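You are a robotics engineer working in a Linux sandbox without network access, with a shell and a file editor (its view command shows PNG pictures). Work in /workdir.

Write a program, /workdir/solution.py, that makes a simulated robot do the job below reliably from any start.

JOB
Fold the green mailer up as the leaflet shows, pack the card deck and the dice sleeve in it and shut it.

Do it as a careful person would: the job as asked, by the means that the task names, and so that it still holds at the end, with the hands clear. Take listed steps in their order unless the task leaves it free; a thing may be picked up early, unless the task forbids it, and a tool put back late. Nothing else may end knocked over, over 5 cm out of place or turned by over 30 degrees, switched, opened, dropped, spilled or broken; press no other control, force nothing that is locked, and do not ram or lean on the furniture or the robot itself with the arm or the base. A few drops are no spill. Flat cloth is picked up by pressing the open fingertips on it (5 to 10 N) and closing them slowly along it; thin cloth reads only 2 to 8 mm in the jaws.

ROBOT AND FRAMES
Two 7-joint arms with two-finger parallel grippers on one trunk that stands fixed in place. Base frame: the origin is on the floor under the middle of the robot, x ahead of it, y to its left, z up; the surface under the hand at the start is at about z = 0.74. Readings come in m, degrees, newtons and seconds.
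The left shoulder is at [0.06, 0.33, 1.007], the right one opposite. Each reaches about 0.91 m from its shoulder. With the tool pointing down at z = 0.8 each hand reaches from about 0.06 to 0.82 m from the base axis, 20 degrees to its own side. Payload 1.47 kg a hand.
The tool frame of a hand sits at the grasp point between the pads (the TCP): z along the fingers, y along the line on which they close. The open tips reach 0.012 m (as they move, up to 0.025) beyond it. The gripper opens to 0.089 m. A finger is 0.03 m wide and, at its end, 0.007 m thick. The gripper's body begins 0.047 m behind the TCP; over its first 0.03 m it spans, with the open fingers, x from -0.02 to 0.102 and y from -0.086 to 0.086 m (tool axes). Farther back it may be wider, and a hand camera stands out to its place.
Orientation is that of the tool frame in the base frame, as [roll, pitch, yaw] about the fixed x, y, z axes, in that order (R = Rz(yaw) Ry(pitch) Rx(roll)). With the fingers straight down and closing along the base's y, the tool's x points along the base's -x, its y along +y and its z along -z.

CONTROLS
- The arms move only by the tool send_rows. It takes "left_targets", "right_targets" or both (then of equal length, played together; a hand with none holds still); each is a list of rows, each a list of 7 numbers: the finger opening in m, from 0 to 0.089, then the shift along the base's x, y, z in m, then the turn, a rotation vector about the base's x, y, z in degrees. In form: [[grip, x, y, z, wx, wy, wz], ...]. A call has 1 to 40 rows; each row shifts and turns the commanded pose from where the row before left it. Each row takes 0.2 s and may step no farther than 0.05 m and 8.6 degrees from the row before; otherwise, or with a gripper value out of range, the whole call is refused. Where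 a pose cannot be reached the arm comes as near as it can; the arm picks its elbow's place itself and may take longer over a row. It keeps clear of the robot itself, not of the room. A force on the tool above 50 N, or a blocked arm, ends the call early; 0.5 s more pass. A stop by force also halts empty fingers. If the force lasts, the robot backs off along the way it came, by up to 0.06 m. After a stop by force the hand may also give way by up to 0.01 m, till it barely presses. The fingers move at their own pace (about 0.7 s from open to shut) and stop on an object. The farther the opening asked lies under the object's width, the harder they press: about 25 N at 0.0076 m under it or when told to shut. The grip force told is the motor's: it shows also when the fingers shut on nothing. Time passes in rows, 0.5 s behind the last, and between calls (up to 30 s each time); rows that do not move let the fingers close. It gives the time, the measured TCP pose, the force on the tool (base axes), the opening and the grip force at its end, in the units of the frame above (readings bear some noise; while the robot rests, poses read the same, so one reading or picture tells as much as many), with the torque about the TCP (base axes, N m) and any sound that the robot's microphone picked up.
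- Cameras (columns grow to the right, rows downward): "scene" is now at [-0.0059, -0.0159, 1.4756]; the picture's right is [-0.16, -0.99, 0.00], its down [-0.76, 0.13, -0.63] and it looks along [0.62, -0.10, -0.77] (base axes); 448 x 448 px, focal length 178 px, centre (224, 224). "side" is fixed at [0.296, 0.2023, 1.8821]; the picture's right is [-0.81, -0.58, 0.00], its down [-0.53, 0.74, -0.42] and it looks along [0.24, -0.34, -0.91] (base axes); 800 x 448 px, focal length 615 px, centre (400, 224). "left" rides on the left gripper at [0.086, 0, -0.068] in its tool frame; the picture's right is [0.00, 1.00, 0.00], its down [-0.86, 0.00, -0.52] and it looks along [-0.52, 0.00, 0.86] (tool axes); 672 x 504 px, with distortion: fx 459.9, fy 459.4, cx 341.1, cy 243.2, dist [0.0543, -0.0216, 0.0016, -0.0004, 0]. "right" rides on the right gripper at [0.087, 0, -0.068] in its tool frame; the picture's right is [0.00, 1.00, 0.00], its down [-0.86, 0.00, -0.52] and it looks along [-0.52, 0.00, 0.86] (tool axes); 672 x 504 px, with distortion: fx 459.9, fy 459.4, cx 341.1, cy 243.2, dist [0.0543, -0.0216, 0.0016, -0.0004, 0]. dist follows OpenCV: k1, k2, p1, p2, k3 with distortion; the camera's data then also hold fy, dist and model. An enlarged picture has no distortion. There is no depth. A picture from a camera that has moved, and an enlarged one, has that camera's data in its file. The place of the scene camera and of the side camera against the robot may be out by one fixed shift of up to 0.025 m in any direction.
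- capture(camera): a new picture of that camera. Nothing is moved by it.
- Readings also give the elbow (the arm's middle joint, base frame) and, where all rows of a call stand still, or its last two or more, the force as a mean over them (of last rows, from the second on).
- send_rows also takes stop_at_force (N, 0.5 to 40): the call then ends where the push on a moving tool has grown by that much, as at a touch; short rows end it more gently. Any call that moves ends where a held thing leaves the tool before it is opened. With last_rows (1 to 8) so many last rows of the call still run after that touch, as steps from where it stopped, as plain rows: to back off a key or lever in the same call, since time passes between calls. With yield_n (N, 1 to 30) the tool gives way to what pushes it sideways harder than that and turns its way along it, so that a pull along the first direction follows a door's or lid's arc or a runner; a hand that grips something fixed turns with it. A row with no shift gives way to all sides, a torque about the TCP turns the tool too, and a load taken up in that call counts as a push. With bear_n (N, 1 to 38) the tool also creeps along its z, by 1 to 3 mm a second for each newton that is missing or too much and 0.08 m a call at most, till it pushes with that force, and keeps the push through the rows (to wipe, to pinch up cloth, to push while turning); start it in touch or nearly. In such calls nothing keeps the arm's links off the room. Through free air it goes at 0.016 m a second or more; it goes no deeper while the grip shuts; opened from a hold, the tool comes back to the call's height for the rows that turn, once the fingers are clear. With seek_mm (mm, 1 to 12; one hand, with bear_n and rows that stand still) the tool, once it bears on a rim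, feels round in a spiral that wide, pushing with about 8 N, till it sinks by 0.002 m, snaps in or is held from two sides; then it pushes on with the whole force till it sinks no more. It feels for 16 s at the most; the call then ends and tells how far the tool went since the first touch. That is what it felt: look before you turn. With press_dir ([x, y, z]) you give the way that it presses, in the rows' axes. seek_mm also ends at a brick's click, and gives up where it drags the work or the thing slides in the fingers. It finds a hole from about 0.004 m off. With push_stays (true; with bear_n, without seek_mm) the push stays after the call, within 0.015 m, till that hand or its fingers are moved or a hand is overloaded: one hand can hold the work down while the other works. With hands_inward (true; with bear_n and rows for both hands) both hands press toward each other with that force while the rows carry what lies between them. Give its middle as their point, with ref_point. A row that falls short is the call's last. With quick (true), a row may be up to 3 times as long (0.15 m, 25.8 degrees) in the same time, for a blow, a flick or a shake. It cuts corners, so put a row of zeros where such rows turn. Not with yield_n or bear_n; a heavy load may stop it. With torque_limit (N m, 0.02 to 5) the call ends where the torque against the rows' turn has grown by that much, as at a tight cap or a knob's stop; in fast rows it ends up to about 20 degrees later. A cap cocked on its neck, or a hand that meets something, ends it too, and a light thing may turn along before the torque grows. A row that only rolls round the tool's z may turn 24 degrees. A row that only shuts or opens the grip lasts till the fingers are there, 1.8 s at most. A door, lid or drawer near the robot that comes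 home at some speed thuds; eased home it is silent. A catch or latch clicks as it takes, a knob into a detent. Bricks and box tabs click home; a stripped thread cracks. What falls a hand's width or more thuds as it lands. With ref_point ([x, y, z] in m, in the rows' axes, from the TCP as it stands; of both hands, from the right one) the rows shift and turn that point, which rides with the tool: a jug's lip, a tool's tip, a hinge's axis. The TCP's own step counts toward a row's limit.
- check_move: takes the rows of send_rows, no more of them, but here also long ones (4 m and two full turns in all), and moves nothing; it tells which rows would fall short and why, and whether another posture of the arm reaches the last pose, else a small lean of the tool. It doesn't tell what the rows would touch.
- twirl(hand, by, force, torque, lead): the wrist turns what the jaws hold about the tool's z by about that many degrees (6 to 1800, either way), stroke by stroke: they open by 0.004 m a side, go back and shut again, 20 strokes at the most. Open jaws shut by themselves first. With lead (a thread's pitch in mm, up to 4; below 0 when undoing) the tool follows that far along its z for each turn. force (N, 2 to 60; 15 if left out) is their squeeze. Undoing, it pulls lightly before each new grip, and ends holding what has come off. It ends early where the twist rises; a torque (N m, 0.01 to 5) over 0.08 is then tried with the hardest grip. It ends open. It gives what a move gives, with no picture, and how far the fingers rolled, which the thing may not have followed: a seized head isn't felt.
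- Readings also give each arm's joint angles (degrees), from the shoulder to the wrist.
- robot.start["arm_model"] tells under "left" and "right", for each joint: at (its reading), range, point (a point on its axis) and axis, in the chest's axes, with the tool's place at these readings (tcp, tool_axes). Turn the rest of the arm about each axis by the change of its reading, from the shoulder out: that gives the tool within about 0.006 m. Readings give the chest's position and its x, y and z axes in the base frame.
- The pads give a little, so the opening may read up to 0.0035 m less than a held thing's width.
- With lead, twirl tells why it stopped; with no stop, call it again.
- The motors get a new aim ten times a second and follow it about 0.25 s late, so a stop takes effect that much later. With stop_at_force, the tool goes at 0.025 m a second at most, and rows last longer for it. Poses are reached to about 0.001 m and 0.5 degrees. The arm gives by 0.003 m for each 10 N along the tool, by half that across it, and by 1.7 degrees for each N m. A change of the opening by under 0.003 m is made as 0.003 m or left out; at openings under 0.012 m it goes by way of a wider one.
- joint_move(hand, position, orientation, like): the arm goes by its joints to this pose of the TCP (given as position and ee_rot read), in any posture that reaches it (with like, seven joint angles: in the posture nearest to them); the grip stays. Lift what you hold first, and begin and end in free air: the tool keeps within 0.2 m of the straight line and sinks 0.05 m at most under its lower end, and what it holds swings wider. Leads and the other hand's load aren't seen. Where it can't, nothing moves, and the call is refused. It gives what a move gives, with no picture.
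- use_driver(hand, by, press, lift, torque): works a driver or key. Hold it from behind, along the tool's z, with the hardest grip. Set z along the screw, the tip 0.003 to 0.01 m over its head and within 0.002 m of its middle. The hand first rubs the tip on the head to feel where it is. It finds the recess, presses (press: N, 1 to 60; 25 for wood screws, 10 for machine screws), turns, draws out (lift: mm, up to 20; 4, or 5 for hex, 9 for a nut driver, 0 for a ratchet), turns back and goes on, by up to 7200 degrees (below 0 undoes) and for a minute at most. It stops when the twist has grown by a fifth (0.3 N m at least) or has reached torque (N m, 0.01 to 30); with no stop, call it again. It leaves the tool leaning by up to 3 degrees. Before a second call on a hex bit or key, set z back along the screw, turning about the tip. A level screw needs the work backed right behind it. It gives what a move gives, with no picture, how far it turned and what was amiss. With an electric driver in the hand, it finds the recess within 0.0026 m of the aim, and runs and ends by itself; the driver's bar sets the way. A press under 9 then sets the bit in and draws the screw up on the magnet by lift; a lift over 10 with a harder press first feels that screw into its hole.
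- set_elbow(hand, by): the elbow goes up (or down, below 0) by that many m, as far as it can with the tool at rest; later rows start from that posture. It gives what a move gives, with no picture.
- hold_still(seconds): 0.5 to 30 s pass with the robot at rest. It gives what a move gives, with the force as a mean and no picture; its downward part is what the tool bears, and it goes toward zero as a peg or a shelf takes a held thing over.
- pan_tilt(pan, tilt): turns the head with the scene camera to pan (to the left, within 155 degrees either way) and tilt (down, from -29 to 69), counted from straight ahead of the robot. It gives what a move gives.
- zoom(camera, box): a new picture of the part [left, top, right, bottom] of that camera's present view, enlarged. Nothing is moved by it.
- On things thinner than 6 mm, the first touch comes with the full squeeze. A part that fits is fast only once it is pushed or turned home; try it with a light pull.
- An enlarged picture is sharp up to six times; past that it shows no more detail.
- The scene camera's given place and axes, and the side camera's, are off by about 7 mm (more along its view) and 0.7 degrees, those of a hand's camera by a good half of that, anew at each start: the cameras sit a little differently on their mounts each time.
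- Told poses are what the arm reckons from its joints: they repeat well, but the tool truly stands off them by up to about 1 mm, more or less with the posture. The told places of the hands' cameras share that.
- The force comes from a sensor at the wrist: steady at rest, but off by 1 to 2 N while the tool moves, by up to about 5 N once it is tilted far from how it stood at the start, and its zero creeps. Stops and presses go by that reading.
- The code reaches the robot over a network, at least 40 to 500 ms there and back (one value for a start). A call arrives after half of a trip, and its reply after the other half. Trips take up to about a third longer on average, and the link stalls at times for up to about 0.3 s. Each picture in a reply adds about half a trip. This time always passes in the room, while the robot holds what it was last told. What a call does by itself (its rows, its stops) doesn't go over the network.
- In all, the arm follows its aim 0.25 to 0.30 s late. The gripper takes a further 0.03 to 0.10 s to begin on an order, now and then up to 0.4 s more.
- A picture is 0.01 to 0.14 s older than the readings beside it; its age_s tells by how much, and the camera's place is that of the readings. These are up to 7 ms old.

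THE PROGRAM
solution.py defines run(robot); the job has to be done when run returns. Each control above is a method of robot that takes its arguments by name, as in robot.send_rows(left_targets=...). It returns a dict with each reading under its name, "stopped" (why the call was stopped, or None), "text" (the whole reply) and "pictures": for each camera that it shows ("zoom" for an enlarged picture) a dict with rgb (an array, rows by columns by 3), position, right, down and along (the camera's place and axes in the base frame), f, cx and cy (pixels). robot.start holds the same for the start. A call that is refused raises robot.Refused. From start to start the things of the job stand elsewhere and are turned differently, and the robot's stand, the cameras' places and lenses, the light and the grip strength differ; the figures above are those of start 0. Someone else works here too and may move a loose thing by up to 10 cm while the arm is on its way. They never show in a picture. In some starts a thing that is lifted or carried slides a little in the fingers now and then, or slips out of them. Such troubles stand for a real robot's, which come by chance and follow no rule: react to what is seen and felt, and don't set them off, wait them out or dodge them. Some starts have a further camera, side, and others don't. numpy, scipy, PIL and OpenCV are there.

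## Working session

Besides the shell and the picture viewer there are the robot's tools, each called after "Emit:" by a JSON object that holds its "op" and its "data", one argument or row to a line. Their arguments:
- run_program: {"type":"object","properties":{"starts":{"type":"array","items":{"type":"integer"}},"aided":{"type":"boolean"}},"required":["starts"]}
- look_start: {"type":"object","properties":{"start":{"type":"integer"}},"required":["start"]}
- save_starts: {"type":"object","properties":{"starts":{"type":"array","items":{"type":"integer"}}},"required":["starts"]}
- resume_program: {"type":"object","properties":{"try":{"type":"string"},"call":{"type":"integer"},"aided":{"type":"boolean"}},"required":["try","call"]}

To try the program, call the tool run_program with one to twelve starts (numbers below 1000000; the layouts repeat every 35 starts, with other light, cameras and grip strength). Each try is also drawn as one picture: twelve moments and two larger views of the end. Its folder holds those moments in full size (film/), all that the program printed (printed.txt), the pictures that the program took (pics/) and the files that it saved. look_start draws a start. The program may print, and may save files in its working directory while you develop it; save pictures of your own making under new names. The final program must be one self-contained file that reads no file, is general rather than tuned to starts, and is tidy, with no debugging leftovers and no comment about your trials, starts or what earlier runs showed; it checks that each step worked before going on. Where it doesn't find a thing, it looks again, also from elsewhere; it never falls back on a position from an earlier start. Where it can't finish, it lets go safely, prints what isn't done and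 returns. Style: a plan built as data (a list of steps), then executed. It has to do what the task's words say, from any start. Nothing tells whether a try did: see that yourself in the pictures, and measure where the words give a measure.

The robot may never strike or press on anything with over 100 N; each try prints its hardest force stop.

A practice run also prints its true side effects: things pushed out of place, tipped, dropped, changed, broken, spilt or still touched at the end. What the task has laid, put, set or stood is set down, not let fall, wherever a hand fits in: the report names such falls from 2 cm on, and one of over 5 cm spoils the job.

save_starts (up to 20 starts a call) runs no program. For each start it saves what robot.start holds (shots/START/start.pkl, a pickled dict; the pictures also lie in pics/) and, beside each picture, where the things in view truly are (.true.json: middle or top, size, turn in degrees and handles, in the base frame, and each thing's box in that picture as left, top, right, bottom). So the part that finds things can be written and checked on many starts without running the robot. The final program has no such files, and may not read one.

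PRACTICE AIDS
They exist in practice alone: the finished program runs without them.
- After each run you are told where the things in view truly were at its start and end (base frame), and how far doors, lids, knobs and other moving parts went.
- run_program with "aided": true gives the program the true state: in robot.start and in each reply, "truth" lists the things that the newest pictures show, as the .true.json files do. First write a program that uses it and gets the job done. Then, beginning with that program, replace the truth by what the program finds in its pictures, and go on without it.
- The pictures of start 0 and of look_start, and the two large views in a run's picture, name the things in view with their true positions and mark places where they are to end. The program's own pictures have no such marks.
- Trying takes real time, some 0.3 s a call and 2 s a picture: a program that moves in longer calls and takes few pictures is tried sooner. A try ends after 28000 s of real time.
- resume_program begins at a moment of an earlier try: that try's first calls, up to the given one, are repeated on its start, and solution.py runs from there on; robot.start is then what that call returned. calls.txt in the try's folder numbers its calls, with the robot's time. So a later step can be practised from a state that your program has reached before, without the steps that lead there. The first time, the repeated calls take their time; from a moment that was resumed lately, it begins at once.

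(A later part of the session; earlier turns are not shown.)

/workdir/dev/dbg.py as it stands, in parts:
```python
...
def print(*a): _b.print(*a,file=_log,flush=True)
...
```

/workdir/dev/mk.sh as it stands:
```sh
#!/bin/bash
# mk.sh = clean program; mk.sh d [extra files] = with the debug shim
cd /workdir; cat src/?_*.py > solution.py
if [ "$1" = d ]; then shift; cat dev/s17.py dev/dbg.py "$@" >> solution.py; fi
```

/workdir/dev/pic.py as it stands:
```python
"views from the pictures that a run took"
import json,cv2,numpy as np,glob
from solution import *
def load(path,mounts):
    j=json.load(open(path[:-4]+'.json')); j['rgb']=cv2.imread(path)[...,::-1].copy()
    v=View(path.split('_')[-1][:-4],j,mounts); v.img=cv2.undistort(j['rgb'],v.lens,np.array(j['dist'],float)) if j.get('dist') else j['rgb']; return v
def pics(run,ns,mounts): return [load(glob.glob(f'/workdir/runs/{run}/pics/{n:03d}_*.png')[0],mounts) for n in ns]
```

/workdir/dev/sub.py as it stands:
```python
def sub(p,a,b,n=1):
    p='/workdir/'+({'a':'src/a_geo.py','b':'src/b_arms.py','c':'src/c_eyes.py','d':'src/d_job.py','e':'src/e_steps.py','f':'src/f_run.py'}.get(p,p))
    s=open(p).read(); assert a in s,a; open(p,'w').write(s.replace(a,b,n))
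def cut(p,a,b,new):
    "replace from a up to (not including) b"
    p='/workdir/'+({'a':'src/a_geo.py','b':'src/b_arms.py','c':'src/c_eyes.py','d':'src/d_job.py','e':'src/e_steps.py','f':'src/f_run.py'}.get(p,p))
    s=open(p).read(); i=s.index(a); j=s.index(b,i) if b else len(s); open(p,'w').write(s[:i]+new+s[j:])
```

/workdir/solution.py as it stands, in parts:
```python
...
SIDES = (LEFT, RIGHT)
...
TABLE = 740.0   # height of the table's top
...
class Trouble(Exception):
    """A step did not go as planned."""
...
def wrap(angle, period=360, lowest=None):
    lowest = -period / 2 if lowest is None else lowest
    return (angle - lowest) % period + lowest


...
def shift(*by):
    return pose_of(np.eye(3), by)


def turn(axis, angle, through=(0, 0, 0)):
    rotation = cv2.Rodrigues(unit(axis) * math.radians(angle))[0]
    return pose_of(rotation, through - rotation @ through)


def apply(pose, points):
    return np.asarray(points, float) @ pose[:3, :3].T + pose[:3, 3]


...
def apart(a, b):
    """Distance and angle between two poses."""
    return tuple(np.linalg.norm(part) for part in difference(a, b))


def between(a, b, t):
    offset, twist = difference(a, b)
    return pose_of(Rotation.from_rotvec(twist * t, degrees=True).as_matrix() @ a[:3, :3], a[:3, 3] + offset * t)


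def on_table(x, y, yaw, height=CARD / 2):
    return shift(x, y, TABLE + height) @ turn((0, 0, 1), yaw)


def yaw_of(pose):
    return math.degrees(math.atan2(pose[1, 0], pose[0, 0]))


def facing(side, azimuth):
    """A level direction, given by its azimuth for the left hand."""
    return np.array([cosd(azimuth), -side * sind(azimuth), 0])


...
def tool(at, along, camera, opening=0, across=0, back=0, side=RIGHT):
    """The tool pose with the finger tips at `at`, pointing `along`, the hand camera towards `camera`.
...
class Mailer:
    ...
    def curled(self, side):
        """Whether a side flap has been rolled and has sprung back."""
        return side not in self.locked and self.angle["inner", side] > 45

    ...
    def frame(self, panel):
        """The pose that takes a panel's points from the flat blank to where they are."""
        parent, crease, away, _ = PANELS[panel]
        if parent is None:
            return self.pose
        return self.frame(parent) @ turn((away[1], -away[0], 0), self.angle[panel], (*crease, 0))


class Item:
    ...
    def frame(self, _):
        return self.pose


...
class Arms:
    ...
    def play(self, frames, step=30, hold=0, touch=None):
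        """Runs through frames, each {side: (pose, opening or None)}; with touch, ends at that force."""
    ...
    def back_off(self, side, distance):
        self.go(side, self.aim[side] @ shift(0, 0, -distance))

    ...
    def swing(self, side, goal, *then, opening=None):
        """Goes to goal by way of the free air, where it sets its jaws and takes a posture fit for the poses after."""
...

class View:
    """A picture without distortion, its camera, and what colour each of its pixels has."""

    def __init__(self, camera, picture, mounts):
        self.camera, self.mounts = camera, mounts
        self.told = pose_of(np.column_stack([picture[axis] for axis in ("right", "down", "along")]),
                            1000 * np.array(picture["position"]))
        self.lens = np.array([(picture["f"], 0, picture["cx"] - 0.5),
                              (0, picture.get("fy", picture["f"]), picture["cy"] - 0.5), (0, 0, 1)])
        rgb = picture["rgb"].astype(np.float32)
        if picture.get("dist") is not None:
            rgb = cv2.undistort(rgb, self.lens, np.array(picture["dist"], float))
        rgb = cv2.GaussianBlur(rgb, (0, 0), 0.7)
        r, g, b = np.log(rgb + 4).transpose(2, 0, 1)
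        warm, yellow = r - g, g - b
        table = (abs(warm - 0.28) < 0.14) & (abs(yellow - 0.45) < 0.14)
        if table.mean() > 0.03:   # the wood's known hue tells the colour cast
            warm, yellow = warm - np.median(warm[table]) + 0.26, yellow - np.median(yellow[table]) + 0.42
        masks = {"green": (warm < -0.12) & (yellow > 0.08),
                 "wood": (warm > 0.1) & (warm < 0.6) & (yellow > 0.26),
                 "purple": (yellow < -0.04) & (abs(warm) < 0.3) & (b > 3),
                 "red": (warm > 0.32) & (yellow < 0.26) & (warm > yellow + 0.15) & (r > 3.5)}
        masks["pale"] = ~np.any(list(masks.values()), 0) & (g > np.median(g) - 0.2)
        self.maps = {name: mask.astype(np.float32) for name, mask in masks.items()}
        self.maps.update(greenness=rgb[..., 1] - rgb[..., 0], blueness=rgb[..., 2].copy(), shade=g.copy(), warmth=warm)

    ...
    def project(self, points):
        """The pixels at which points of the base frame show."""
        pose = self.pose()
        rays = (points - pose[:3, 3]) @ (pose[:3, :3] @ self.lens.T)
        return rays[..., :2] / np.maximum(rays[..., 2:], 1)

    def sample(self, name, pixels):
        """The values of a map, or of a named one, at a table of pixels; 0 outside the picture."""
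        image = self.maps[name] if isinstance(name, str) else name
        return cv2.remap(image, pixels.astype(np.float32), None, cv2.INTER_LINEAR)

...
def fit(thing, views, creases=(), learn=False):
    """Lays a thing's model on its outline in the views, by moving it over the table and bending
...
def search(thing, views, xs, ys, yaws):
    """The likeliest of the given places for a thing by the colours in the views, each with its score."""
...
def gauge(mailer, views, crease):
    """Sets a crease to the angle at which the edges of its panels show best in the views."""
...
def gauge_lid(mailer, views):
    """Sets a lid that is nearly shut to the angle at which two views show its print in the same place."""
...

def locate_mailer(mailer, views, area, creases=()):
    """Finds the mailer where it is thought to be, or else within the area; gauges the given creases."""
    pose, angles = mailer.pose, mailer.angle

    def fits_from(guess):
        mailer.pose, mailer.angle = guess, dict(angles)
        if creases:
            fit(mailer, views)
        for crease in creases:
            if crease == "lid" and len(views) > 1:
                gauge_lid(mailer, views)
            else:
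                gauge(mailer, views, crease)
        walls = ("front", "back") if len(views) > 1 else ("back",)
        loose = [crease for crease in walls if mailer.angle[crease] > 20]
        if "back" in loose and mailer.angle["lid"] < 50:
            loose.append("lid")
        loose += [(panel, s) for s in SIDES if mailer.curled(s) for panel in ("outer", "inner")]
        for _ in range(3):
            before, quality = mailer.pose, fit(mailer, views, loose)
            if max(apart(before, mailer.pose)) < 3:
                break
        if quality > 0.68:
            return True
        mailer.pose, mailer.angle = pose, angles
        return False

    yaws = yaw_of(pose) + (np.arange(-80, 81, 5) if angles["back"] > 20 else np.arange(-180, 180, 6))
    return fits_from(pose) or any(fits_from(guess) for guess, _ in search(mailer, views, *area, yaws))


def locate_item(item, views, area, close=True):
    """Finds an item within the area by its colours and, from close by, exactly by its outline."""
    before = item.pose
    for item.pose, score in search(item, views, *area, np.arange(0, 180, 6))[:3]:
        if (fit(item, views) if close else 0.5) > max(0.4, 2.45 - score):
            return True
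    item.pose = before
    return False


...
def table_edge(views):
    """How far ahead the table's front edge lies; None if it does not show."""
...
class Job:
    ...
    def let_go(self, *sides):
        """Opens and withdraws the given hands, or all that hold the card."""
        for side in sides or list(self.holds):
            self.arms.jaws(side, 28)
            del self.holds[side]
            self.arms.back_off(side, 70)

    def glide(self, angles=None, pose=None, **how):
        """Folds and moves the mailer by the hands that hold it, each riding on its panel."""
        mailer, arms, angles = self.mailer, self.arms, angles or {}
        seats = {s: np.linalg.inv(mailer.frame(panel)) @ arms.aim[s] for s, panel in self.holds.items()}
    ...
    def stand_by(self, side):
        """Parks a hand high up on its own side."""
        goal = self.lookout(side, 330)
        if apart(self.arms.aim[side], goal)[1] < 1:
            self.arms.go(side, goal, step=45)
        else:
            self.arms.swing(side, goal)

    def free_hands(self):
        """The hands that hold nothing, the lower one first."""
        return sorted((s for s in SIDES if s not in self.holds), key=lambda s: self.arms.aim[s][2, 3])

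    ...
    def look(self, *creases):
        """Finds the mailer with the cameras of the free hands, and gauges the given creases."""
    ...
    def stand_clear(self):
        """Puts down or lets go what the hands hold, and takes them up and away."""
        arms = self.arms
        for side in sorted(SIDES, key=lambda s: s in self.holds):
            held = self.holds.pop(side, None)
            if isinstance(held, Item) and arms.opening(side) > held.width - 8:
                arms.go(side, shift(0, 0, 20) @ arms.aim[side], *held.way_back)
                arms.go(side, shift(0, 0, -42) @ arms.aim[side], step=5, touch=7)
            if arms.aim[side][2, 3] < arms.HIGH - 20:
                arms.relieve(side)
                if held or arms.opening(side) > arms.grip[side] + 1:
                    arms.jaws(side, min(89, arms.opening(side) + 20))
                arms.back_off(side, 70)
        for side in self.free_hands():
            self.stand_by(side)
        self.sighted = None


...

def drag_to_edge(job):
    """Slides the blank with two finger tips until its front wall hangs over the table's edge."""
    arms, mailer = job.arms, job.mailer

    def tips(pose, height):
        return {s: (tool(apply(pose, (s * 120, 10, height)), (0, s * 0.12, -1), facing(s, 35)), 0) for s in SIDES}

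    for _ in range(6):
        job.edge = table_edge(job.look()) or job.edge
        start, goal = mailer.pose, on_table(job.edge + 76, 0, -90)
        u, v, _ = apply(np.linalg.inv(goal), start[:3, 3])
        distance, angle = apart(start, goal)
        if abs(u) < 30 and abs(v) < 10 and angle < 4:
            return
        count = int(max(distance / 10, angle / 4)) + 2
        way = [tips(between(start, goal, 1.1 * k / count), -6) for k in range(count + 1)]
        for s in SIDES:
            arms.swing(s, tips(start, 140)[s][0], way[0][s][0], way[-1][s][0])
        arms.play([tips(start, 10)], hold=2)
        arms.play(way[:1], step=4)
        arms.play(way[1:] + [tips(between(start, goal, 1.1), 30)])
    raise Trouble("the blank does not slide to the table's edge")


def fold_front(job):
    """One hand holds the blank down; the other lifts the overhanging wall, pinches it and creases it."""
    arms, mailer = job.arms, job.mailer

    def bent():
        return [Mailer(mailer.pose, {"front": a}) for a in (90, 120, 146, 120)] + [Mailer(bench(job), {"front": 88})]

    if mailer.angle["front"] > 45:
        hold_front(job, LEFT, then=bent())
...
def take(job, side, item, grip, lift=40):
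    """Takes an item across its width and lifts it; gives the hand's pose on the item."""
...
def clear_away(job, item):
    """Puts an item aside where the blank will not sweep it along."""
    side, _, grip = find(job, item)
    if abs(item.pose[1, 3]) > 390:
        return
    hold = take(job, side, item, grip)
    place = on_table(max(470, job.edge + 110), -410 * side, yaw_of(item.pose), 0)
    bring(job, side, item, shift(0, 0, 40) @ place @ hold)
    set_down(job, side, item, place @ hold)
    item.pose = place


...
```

```bash
cd /workdir
cat > /tmp/e2.py <<'EOF'
from sub import *
sub('c','''        warm, yellow = r - g, g - b
        table = (abs(warm - 0.28) < 0.14) & (abs(yellow - 0.45) < 0.14)
        if table.mean() > 0.03:   # the wood's known hue tells the colour cast
            warm, yellow = warm - np.median(warm[table]) + 0.26, yellow - np.median(yellow[table]) + 0.42
''','''        warm, yellow = balanced(r - g, g - b, lit=g > 3.5)
''')
sub('c','''class View:
''','''def balanced(warm, yellow, lit):
    """A picture's two hues without its colour cast, which the table tells: it is the warmest large surface."""
    table = lit & (abs(warm - 0.25) < 0.38) & (abs(yellow - 0.45) < 0.33)
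    if table.mean() < 0.03:
        return warm, yellow
    table &= warm + yellow >= np.percentile((warm + yellow)[table], 80)
    for _ in range(2):
        table = lit & (abs(warm - np.median(warm[table])) < 0.14) & (abs(yellow - np.median(yellow[table])) < 0.14)
    return warm - np.median(warm[table]) + 0.26, yellow - np.median(yellow[table]) + 0.42


class View:
''')
cut('c','def locate_mailer','def locate_item','''def locate_mailer(mailer, views, area, creases=()):
    """Finds the mailer where it is thought to be, or else within the area; gauges the given creases."""
    pose, angles = mailer.pose, mailer.angle
    flat = angles["back"] <= 20
    fits = [(0.68, pose, angles)]   # the least quality that counts, and what is kept if none reaches it

    def best():
        return max(fits, key=lambda found: found[0])

    def fit_from(guess):
        mailer.pose, mailer.angle = guess, dict(angles)
        if creases:
            fit(mailer, views)
        for crease in creases:
            if crease == "lid" and len(views) > 1:
                gauge_lid(mailer, views)
            else:
                gauge(mailer, views, crease)
        walls = ("front", "back") if len(views) > 1 else ("back",)
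        loose = [crease for crease in walls if mailer.angle[crease] > 20]
        if "back" in loose and mailer.angle["lid"] < 50:
            loose.append("lid")
        loose += [(panel, s) for s in SIDES if mailer.curled(s) for panel in ("outer", "inner")]
        for _ in range(3):
            before, quality = mailer.pose, fit(mailer, views, loose)
            if max(apart(before, mailer.pose)) < 3:
                break
        fits.append((quality, mailer.pose, mailer.angle))
        _, mailer.pose, mailer.angle = best()
        return quality > (0.85 if flat else 0.68)

    if not fit_from(pose):
        yaws = yaw_of(pose) + (np.arange(-180, 180, 6) if flat else np.arange(-80, 81, 5))
        any(fit_from(guess) for guess, _ in search(mailer, views, *area, yaws))
    if flat:   # the flat blank looks much the same end for end
        fit_from(mailer.pose @ turn((0, 0, 1), 180))
    return best() is not fits[0]


''')
cut('e','def drag_to_edge','def fold_front','''def slide(job, goal, abreast):
    """Slides the blank with two finger tips, which stand side by side at the share `abreast` of the way."""
    arms, start = job.arms, job.mailer.pose
    seat = shift(0, 20, 0) @ turn((0, 0, 1), -90 - yaw_of(between(start, goal, abreast)))

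    def tips(share, height):
        pose = between(start, goal, share) @ seat
        return {s: (tool(apply(pose, (s * 120, 0, height)), (0, s * 0.12, -1), facing(s, 35)), 0) for s in SIDES}

    distance, angle = apart(start, goal)
    shares = np.linspace(0, 1.1, int(max(distance / 10, angle / 4)) + 3)   # the card lags behind the tips
    way = [tips(share, -6) for share in shares]
    for s in SIDES:
        arms.swing(s, tips(0, 140)[s][0], way[0][s][0], way[-1][s][0])
    arms.play([tips(0, 10)], hold=2)
    arms.play(way[:1], step=4)
    arms.play(way[1:] + [tips(shares[-1], 30)])
    job.mailer.pose = goal


def drag_to_edge(job):
    """Turns the blank in strokes until its front wall faces the robot, and slides that over the table's edge."""
    for _ in range(8):
        job.edge = table_edge(job.look()) or job.edge
        start, goal = job.mailer.pose, on_table(job.edge + 76, 0, -90)
        u, v, _ = apply(np.linalg.inv(goal), start[:3, 3])
        twist = wrap(yaw_of(goal) - yaw_of(start))
        if abs(u) < 30 and abs(v) < 10 and abs(twist) < 4:
            return
        if abs(twist) > 35:
            slide(job, on_table(job.edge + 130, 0, yaw_of(start) + np.clip(twist, -70, 70)), abreast=0.5)
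        else:
            slide(job, goal, abreast=1)
    raise Trouble("the blank does not slide to the table's edge")


''')
sub('e','''    hold = take(job, side, item, grip)
    place = on_table(max(470, job.edge + 110), -410 * side, yaw_of(item.pose), 0)
''','''    hold = take(job, side, item, grip)
    card = np.vstack([apply(job.mailer.frame(face), corners) for face, corners in job.mailer.faces.items()])
    aside = max(410, np.max(-side * card[:, 1]) + 65)
    place = on_table(max(470, job.edge + 110), -side * aside, yaw_of(item.pose), 0)
''')
sub('d','''        for side in sorted(SIDES, key=lambda s: s in self.holds):
''','''        for side in sorted(SIDES, key=lambda s: (s in self.holds, -arms.aim[s][2, 3])):
''')
sub('d','''                arms.back_off(side, 70)
        for side in self.free_hands():
''','''                arms.back_off(side, 70)
            else:
                self.stand_by(side)
        for side in self.free_hands():
''')
EOF
dev/py /tmp/e2.py && dev/mk.sh && awk 'length>120' solution.py; cat > /tmp/wb.py <<'EOF'
# white balance against the colour at known table points, with extra casts laid on
from pic import *
import solution as S
rng=np.random.default_rng(0); seen=set(); E={}; worst=[]
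grid=np.array([[(x,y,TABLE) for x in range(430,680,10)] for y in range(-420,421,10)])
for d in sorted(glob.glob('runs/*')):
    s=d.split('start')[-1]
    for cam in('left','right','scene'):
        P=sorted(glob.glob(d+f'/pics/*_{cam}.png'))
        if len(P)<3 or (s,cam) in seen: continue
        seen.add((s,cam))
        for p in rng.choice(P[1:],2):
            v=load(p,{}); px=v.project(grid)
            k=v.sample('wood',px)>.9
            rgb=cv2.GaussianBlur(v.img.astype(np.float32),(0,0),.7)
            for name,gain in(('none',(0,0,0)),('cold',(-.15,0,.12)),('hot',(.12,0,-.12)),('dark',(-.5,-.5,-.5))):
                r,g,b=np.log(np.clip(rgb*np.exp(np.float32(gain)),0,255)+4).transpose(2,0,1); w,y=balanced(r-g,g-b,g>3.5)
                e=(np.median(v.sample(w.astype(np.float32).copy(),px)[k])-.26,np.median(v.sample(y.astype(np.float32).copy(),px)[k])-.42) if k.sum()>30 else (9,9)
                E.setdefault((cam=='scene',name),[]).append(e); worst.append((max(map(abs,e)),p[5:],name))
for k,e in E.items(): e=np.abs(e); print(k,len(e),np.percentile(e,[50,95,100],0).round(3).tolist())
print([(round(float(a),2),b,c) for a,b,c in sorted(worst)[::-1][:10]])
EOF
dev/py /tmp/wb.py
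```

```text
(False, 'none') 256 [[0.005, 0.01], [0.023, 0.041], [0.039, 0.078]]
(False, 'cold') 256 [[0.005, 0.011], [0.021, 0.041], [0.041, 0.081]]
(False, 'hot') 256 [[0.004, 0.01], [0.023, 0.04], [0.038, 0.074]]
(False, 'dark') 256 [[0.004, 0.009], [0.021, 0.039], [0.037, 0.07]]
(True, 'none') 128 [[0.003, 0.004], [0.01, 0.009], [0.014, 0.013]]
(True, 'cold') 128 [[0.003, 0.005], [0.01, 0.01], [0.015, 0.014]]
(True, 'hot') 128 [[0.004, 0.005], [0.192, 0.338], [0.195, 0.348]]
(True, 'dark') 128 [[0.002, 0.004], [0.009, 0.008], [0.013, 0.011]]
[(0.35, '062_start152/pics/049_scene.png', 'hot'), (0.35, '062_start152/pics/021_scene.png', 'hot'), (0.34, '021_start5/pics/001_scene.png', 'hot'), (0.34, '062_start142/pics/043_scene.png', 'hot'), (0.34, '062_start142/pics/043_scene.png', 'hot'), (0.34, '063_start22/pics/044_scene.png', 'hot'), (0.34, '060_start110/pics/086_scene.png', 'hot'), (0.34, '042_start3/pics/042_scene.png', 'hot'), (0.34, '021_start5/pics/082_scene.png', 'hot'), (0.34, '056_start40/pics/006_scene.png', 'hot')]
```

```bash
cd /workdir; wc -l src/*.py solution.py; cat src/c_eyes.py
```

```text
   223 src/a_geo.py
   179 src/b_arms.py
   257 src/c_eyes.py
   152 src/d_job.py
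   670 src/e_steps.py
    61 src/f_run.py
  1542 solution.py
  3084 total

# ---------------------------------------------------------------- the eyes

def balanced(warm, yellow, lit):
    """A picture's two hues without its colour cast, which the table tells: it is the warmest large surface."""
    table = lit & (abs(warm - 0.25) < 0.38) & (abs(yellow - 0.45) < 0.33)
    if table.mean() < 0.03:
        return warm, yellow
    table &= warm + yellow >= np.percentile((warm + yellow)[table], 80)
    for _ in range(2):
        table = lit & (abs(warm - np.median(warm[table])) < 0.14) & (abs(yellow - np.median(yellow[table])) < 0.14)
    return warm - np.median(warm[table]) + 0.26, yellow - np.median(yellow[table]) + 0.42


class View:
    """A picture without distortion, its camera, and what colour each of its pixels has."""

    def __init__(self, camera, picture, mounts):
        self.camera, self.mounts = camera, mounts
        self.told = pose_of(np.column_stack([picture[axis] for axis in ("right", "down", "along")]),
                            1000 * np.array(picture["position"]))
        self.lens = np.array([(picture["f"], 0, picture["cx"] - 0.5),
                              (0, picture.get("fy", picture["f"]), picture["cy"] - 0.5), (0, 0, 1)])
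        rgb = picture["rgb"].astype(np.float32)
        if picture.get("dist") is not None:
            rgb = cv2.undistort(rgb, self.lens, np.array(picture["dist"], float))
        rgb = cv2.GaussianBlur(rgb, (0, 0), 0.7)
        r, g, b = np.log(rgb + 4).transpose(2, 0, 1)
        warm, yellow = balanced(r - g, g - b, lit=g > 3.5)
        masks = {"green": (warm < -0.12) & (yellow > 0.08),
                 "wood": (warm > 0.1) & (warm < 0.6) & (yellow > 0.26),
                 "purple": (yellow < -0.04) & (abs(warm) < 0.3) & (b > 3),
                 "red": (warm > 0.32) & (yellow < 0.26) & (warm > yellow + 0.15) & (r > 3.5)}
        masks["pale"] = ~np.any(list(masks.values()), 0) & (g > np.median(g) - 0.2)
        self.maps = {name: mask.astype(np.float32) for name, mask in masks.items()}
        self.maps.update(greenness=rgb[..., 1] - rgb[..., 0], blueness=rgb[..., 2].copy(), shade=g.copy(), warmth=warm)

    def pose(self):
        """Where the camera truly stood, as far as its mount is known."""
        return self.told @ self.mounts.get(self.camera, np.eye(4))

    def project(self, points):
        """The pixels at which points of the base frame show."""
        pose = self.pose()
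        rays = (points - pose[:3, 3]) @ (pose[:3, :3] @ self.lens.T)
        return rays[..., :2] / np.maximum(rays[..., 2:], 1)

    def sample(self, name, pixels):
        """The values of a map, or of a named one, at a table of pixels; 0 outside the picture."""
        image = self.maps[name] if isinstance(name, str) else name
        return cv2.remap(image, pixels.astype(np.float32), None, cv2.INTER_LINEAR)

    def profiles(self, name, pixels, normals, reach):
        """A map's values across edges, a row for each, in steps of half a pixel."""
        return self.sample(name, pixels[:, None] + normals[:, None] * np.arange(-reach, reach + 0.1, 0.5)[:, None])


def rims(thing, view, faces=None):
    """Points on the edges of a thing's faces: their pixels and outward directions in the view."""
    pixels, normals = [], []
    for face in faces or thing.faces:
        frame = thing.frame(face)
        lift = np.sign((view.pose()[:3, 3] - frame[:3, 3]) @ frame[:3, 2]) * thing.thickness / 2
        here, ahead, outside = view.project(apply(frame, thing.rims[face] + (0, 0, lift)))
        across = unit((ahead - here) @ [(0, 1), (-1, 0)] + 1e-9)
        pixels.append(here)
        normals.append(across * np.sign(np.sum(across * (outside - here), 1, keepdims=True)))
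    return np.vstack(pixels), np.vstack(normals)


def match_outline(thing, view, reach):
    """Looks for a thing's outline up to `reach` pixels from where it should be.

    Gives the rim points that were found, their normals, their places along these, and
    how many points could have been found.
    """
    pixels, normals = rims(thing, view)
    cover = np.zeros_like(view.maps["wood"])
    for face, corners in thing.faces.items():
        cv2.fillPoly(cover, [np.int32(view.project(apply(thing.frame(face), corners)).round())], 1.0)
    inward = view.profiles(np.ones_like(cover), pixels, normals, 4).min(1) > 0.9
    free = inward & (view.profiles(cover, pixels, normals, 4)[:, -3:].max(1) < 0.1)
    inside, outside, signal = (sum(view.profiles(name, pixels, normals, reach + 3) for name in names)
                               for names in thing.edge)
    fall = signal[:, 5:-7] - signal[:, 7:-5]
    fall = fall * (inside[:, :-12] > 0.5) * (outside[:, 12:] > 0.5)
    nearest = fall * np.exp(-np.linspace(-1, 1, fall.shape[1]) ** 2 / 2)
    peak, rows = nearest.argmax(1), np.arange(len(fall))
    found = free & (fall[rows, peak] > 3) & (peak > 0) & (peak < fall.shape[1] - 1)
    near = np.clip(peak[:, None] + np.arange(-3, 4), 0, fall.shape[1] - 1)
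    weight = np.maximum(fall[rows[:, None], near] - fall[rows, peak, None] / 2, 1e-6)
    offset = (weight * near).sum(1) / weight.sum(1) / 2 - reach
    clear = free & (np.maximum(inside, outside)[:, [0, -1]].min(1) > 0.5)
    return found, normals[found], (np.sum(pixels * normals, 1) + offset)[found], np.sum(clear | found)


def agreement(thing, view):
    """The share of a thing's outline that shows where it should."""
    found, _, _, clear = match_outline(thing, view, 4)
    return (found.sum() + 1) / (clear + 1)


def fit(thing, views, creases=(), learn=False):
    """Lays a thing's model on its outline in the views, by moving it over the table and bending
    the given creases, and tells how well it then fits. Mounts that are not known yet give way too."""
    pose, angles, mounts = thing.pose, dict(thing.angle), views[0].mounts
    cameras = sorted({view.camera for view in views} - set(mounts))
    spread = np.array([30, 30, 15] + [4] * len(creases) + [4, 4, 4, 0.4, 0.4, 0.4] * len(cameras))

    def misfit(scaled):
        values = scaled * spread
        thing.pose = pose @ shift(*values[:2], 0) @ turn((0, 0, 1), values[2])
        thing.angle.update({crease: angles[crease] + bend for crease, bend in zip(creases, values[3:])})
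        for camera, mount in zip(cameras, values[3 + len(creases):].reshape(-1, 6)):
            mounts[camera] = pose_of(Rotation.from_rotvec(mount[3:], degrees=True).as_matrix(), mount[:3])
        return np.concatenate([np.sum(rims(thing, view)[0][found] * normals, 1) - places
                               for view, (found, normals, places, _) in zip(views, matches)] + [scaled])

    scaled = np.zeros(len(spread))
    for reach in (20, 12, 7, 4, 4):
        matches = [match_outline(thing, view, reach) for view in views]
        scaled = least_squares(misfit, scaled, loss="cauchy", f_scale=reach / 5, max_nfev=6).x
        misses = misfit(scaled)[:-len(scaled)]
    for camera in () if learn else cameras:
        del mounts[camera]
    return np.sum(abs(misses) < 2.5) / max(sum(match[3] for match in matches), 25)


def search(thing, views, xs, ys, yaws):
    """The likeliest of the given places for a thing by the colours in the views, each with its score."""
    height = thing.pose[2, 3] - TABLE
    places = np.array([(x, y, 0) for x in xs for y in ys])[:, None]
    scores = np.zeros((len(yaws), len(places)))
    for view in views:
        for points, colours, most in thing.clues():
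            suits = cv2.blur(sum(weight * view.maps[name] for name, weight in colours.items()), (3, 3))
            for row, yaw in zip(scores, yaws):
                pixels = view.project(places + apply(on_table(0, 0, yaw, height), points))
                row += np.minimum(view.sample(suits, pixels).mean(1), most)
    best = scores.max(1)
    peaks = np.flatnonzero((best >= np.roll(best, 1)) & (best >= np.roll(best, -1)))
    return [(on_table(*places[scores[k].argmax(), 0, :2], yaws[k], height), best[k] / len(views))
            for k in sorted(peaks, key=lambda k: -best[k])[:6]]


def gauge(mailer, views, crease):
    """Sets a crease to the angle at which the edges of its panels show best in the views."""
    panels = [panel for panel in PANELS if crease in (panel, PANELS[panel][0])]
    most = {"front": 94, "back": 94, "lid": 60, ("outer", LEFT): 90, ("outer", RIGHT): 90}.get(crease, 126)
    choices = [{crease: angle} for angle in range(-12, most + 1, 2)]
    if crease[0] == "outer" and crease[1] not in mailer.locked:
        panels.append(("inner", crease[1]))
        choices = [{crease: angle, panels[-1]: curl} for angle in range(0, 90, 5) for curl in range(0, 130, 10)]

    def contrast(angles):
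        mailer.angle.update(angles)
        total = 0
        for view in views:
            pixels, normals = rims(mailer, view, panels)
            steps = [np.ptp(view.profiles(name, pixels, normals, 1.5), axis=1) for name in ("shade", "warmth")]
            total += np.minimum(sum(steps), 0.6).mean() - view.profiles("wood", pixels, normals, 4)[:, 0].mean()
        return total

    mailer.angle.update(max(choices, key=contrast))


def gauge_lid(mailer, views):
    """Sets a lid that is nearly shut to the angle at which two views show its print in the same place."""
    grid = np.array([[(u, v, -CARD / 2) for u in range(-75, 76, 2)] for v in range(122, 214, 2)])

    def likeness(angle):
        points = apply(Mailer(mailer.pose, {**mailer.angle, "lid": angle}).frame("lid"), grid)
        return np.corrcoef([view.sample("shade", view.project(points)).ravel() for view in views])[0, 1]

    angle = max(range(50, 98), key=likeness)
    if likeness(angle) > 0.7:
        mailer.angle["lid"] = angle
    else:
        gauge(mailer, views, "lid")


def locate_mailer(mailer, views, area, creases=()):
    """Finds the mailer where it is thought to be, or else within the area; gauges the given creases."""
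    pose, angles = mailer.pose, mailer.angle
    flat = angles["back"] <= 20
    fits = [(0.68, pose, angles)]   # the least quality that counts, and what is kept if none reaches it

    def best():
        return max(fits, key=lambda found: found[0])

    def fit_from(guess):
        mailer.pose, mailer.angle = guess, dict(angles)
        if creases:
            fit(mailer, views)
        for crease in creases:
            if crease == "lid" and len(views) > 1:
                gauge_lid(mailer, views)
            else:
                gauge(mailer, views, crease)
        walls = ("front", "back") if len(views) > 1 else ("back",)
        loose = [crease for crease in walls if mailer.angle[crease] > 20]
        if "back" in loose and mailer.angle["lid"] < 50:
            loose.append("lid")
        loose += [(panel, s) for s in SIDES if mailer.curled(s) for panel in ("outer", "inner")]
        for _ in range(3):
            before, quality = mailer.pose, fit(mailer, views, loose)
            if max(apart(before, mailer.pose)) < 3:
                break
        fits.append((quality, mailer.pose, mailer.angle))
        _, mailer.pose, mailer.angle = best()
        return quality > (0.85 if flat else 0.68)

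    if not fit_from(pose):
        yaws = yaw_of(pose) + (np.arange(-180, 180, 6) if flat else np.arange(-80, 81, 5))
        any(fit_from(guess) for guess, _ in search(mailer, views, *area, yaws))
    if flat:   # the flat blank looks much the same end for end
        fit_from(mailer.pose @ turn((0, 0, 1), 180))
    return best() is not fits[0]


def locate_item(item, views, area, close=True):
    """Finds an item within the area by its colours and, from close by, exactly by its outline."""
    before = item.pose
    for item.pose, score in search(item, views, *area, np.arange(0, 180, 6))[:3]:
        if (fit(item, views) if close else 0.5) > max(0.4, 2.45 - score):
            return True
    item.pose = before
    return False


def around(pose, radius, step):
    """An area to search: the x and the y of its places."""
    return [centre + np.arange(-radius, radius + 1, step) for centre in pose[:2, 3]]


def table_edge(views):
    """How far ahead the table's front edge lies; None if it does not show."""
    xs = np.arange(180, 520.0)
    grid = np.array([[(x, y, TABLE) for x in xs] for y in range(-500, 500, 5)])
    votes = np.zeros(len(xs))
    for view in views:
        pixels = view.project(grid)
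        wood = view.sample("wood", pixels)
        floor = view.sample(1 - view.maps["wood"] - view.maps["green"], pixels)
        beyond, before = (cv2.blur(part, (24, 1), anchor=(anchor, 0)) for part, anchor in ((wood, 0), (floor, 23)))
        votes += np.sum((beyond * before) ** 4, 0)
    return xs[votes.argmax()] if votes.max() > 8 else None


class Eyes:
    """Takes views, corrected by what is known of how the cameras sit on their mounts."""

    def __init__(self, robot):
        self.robot, self.mounts = robot, {}

    def view(self, camera):
        return View(camera, self.robot.capture(camera=camera)["pictures"][camera], self.mounts)
```

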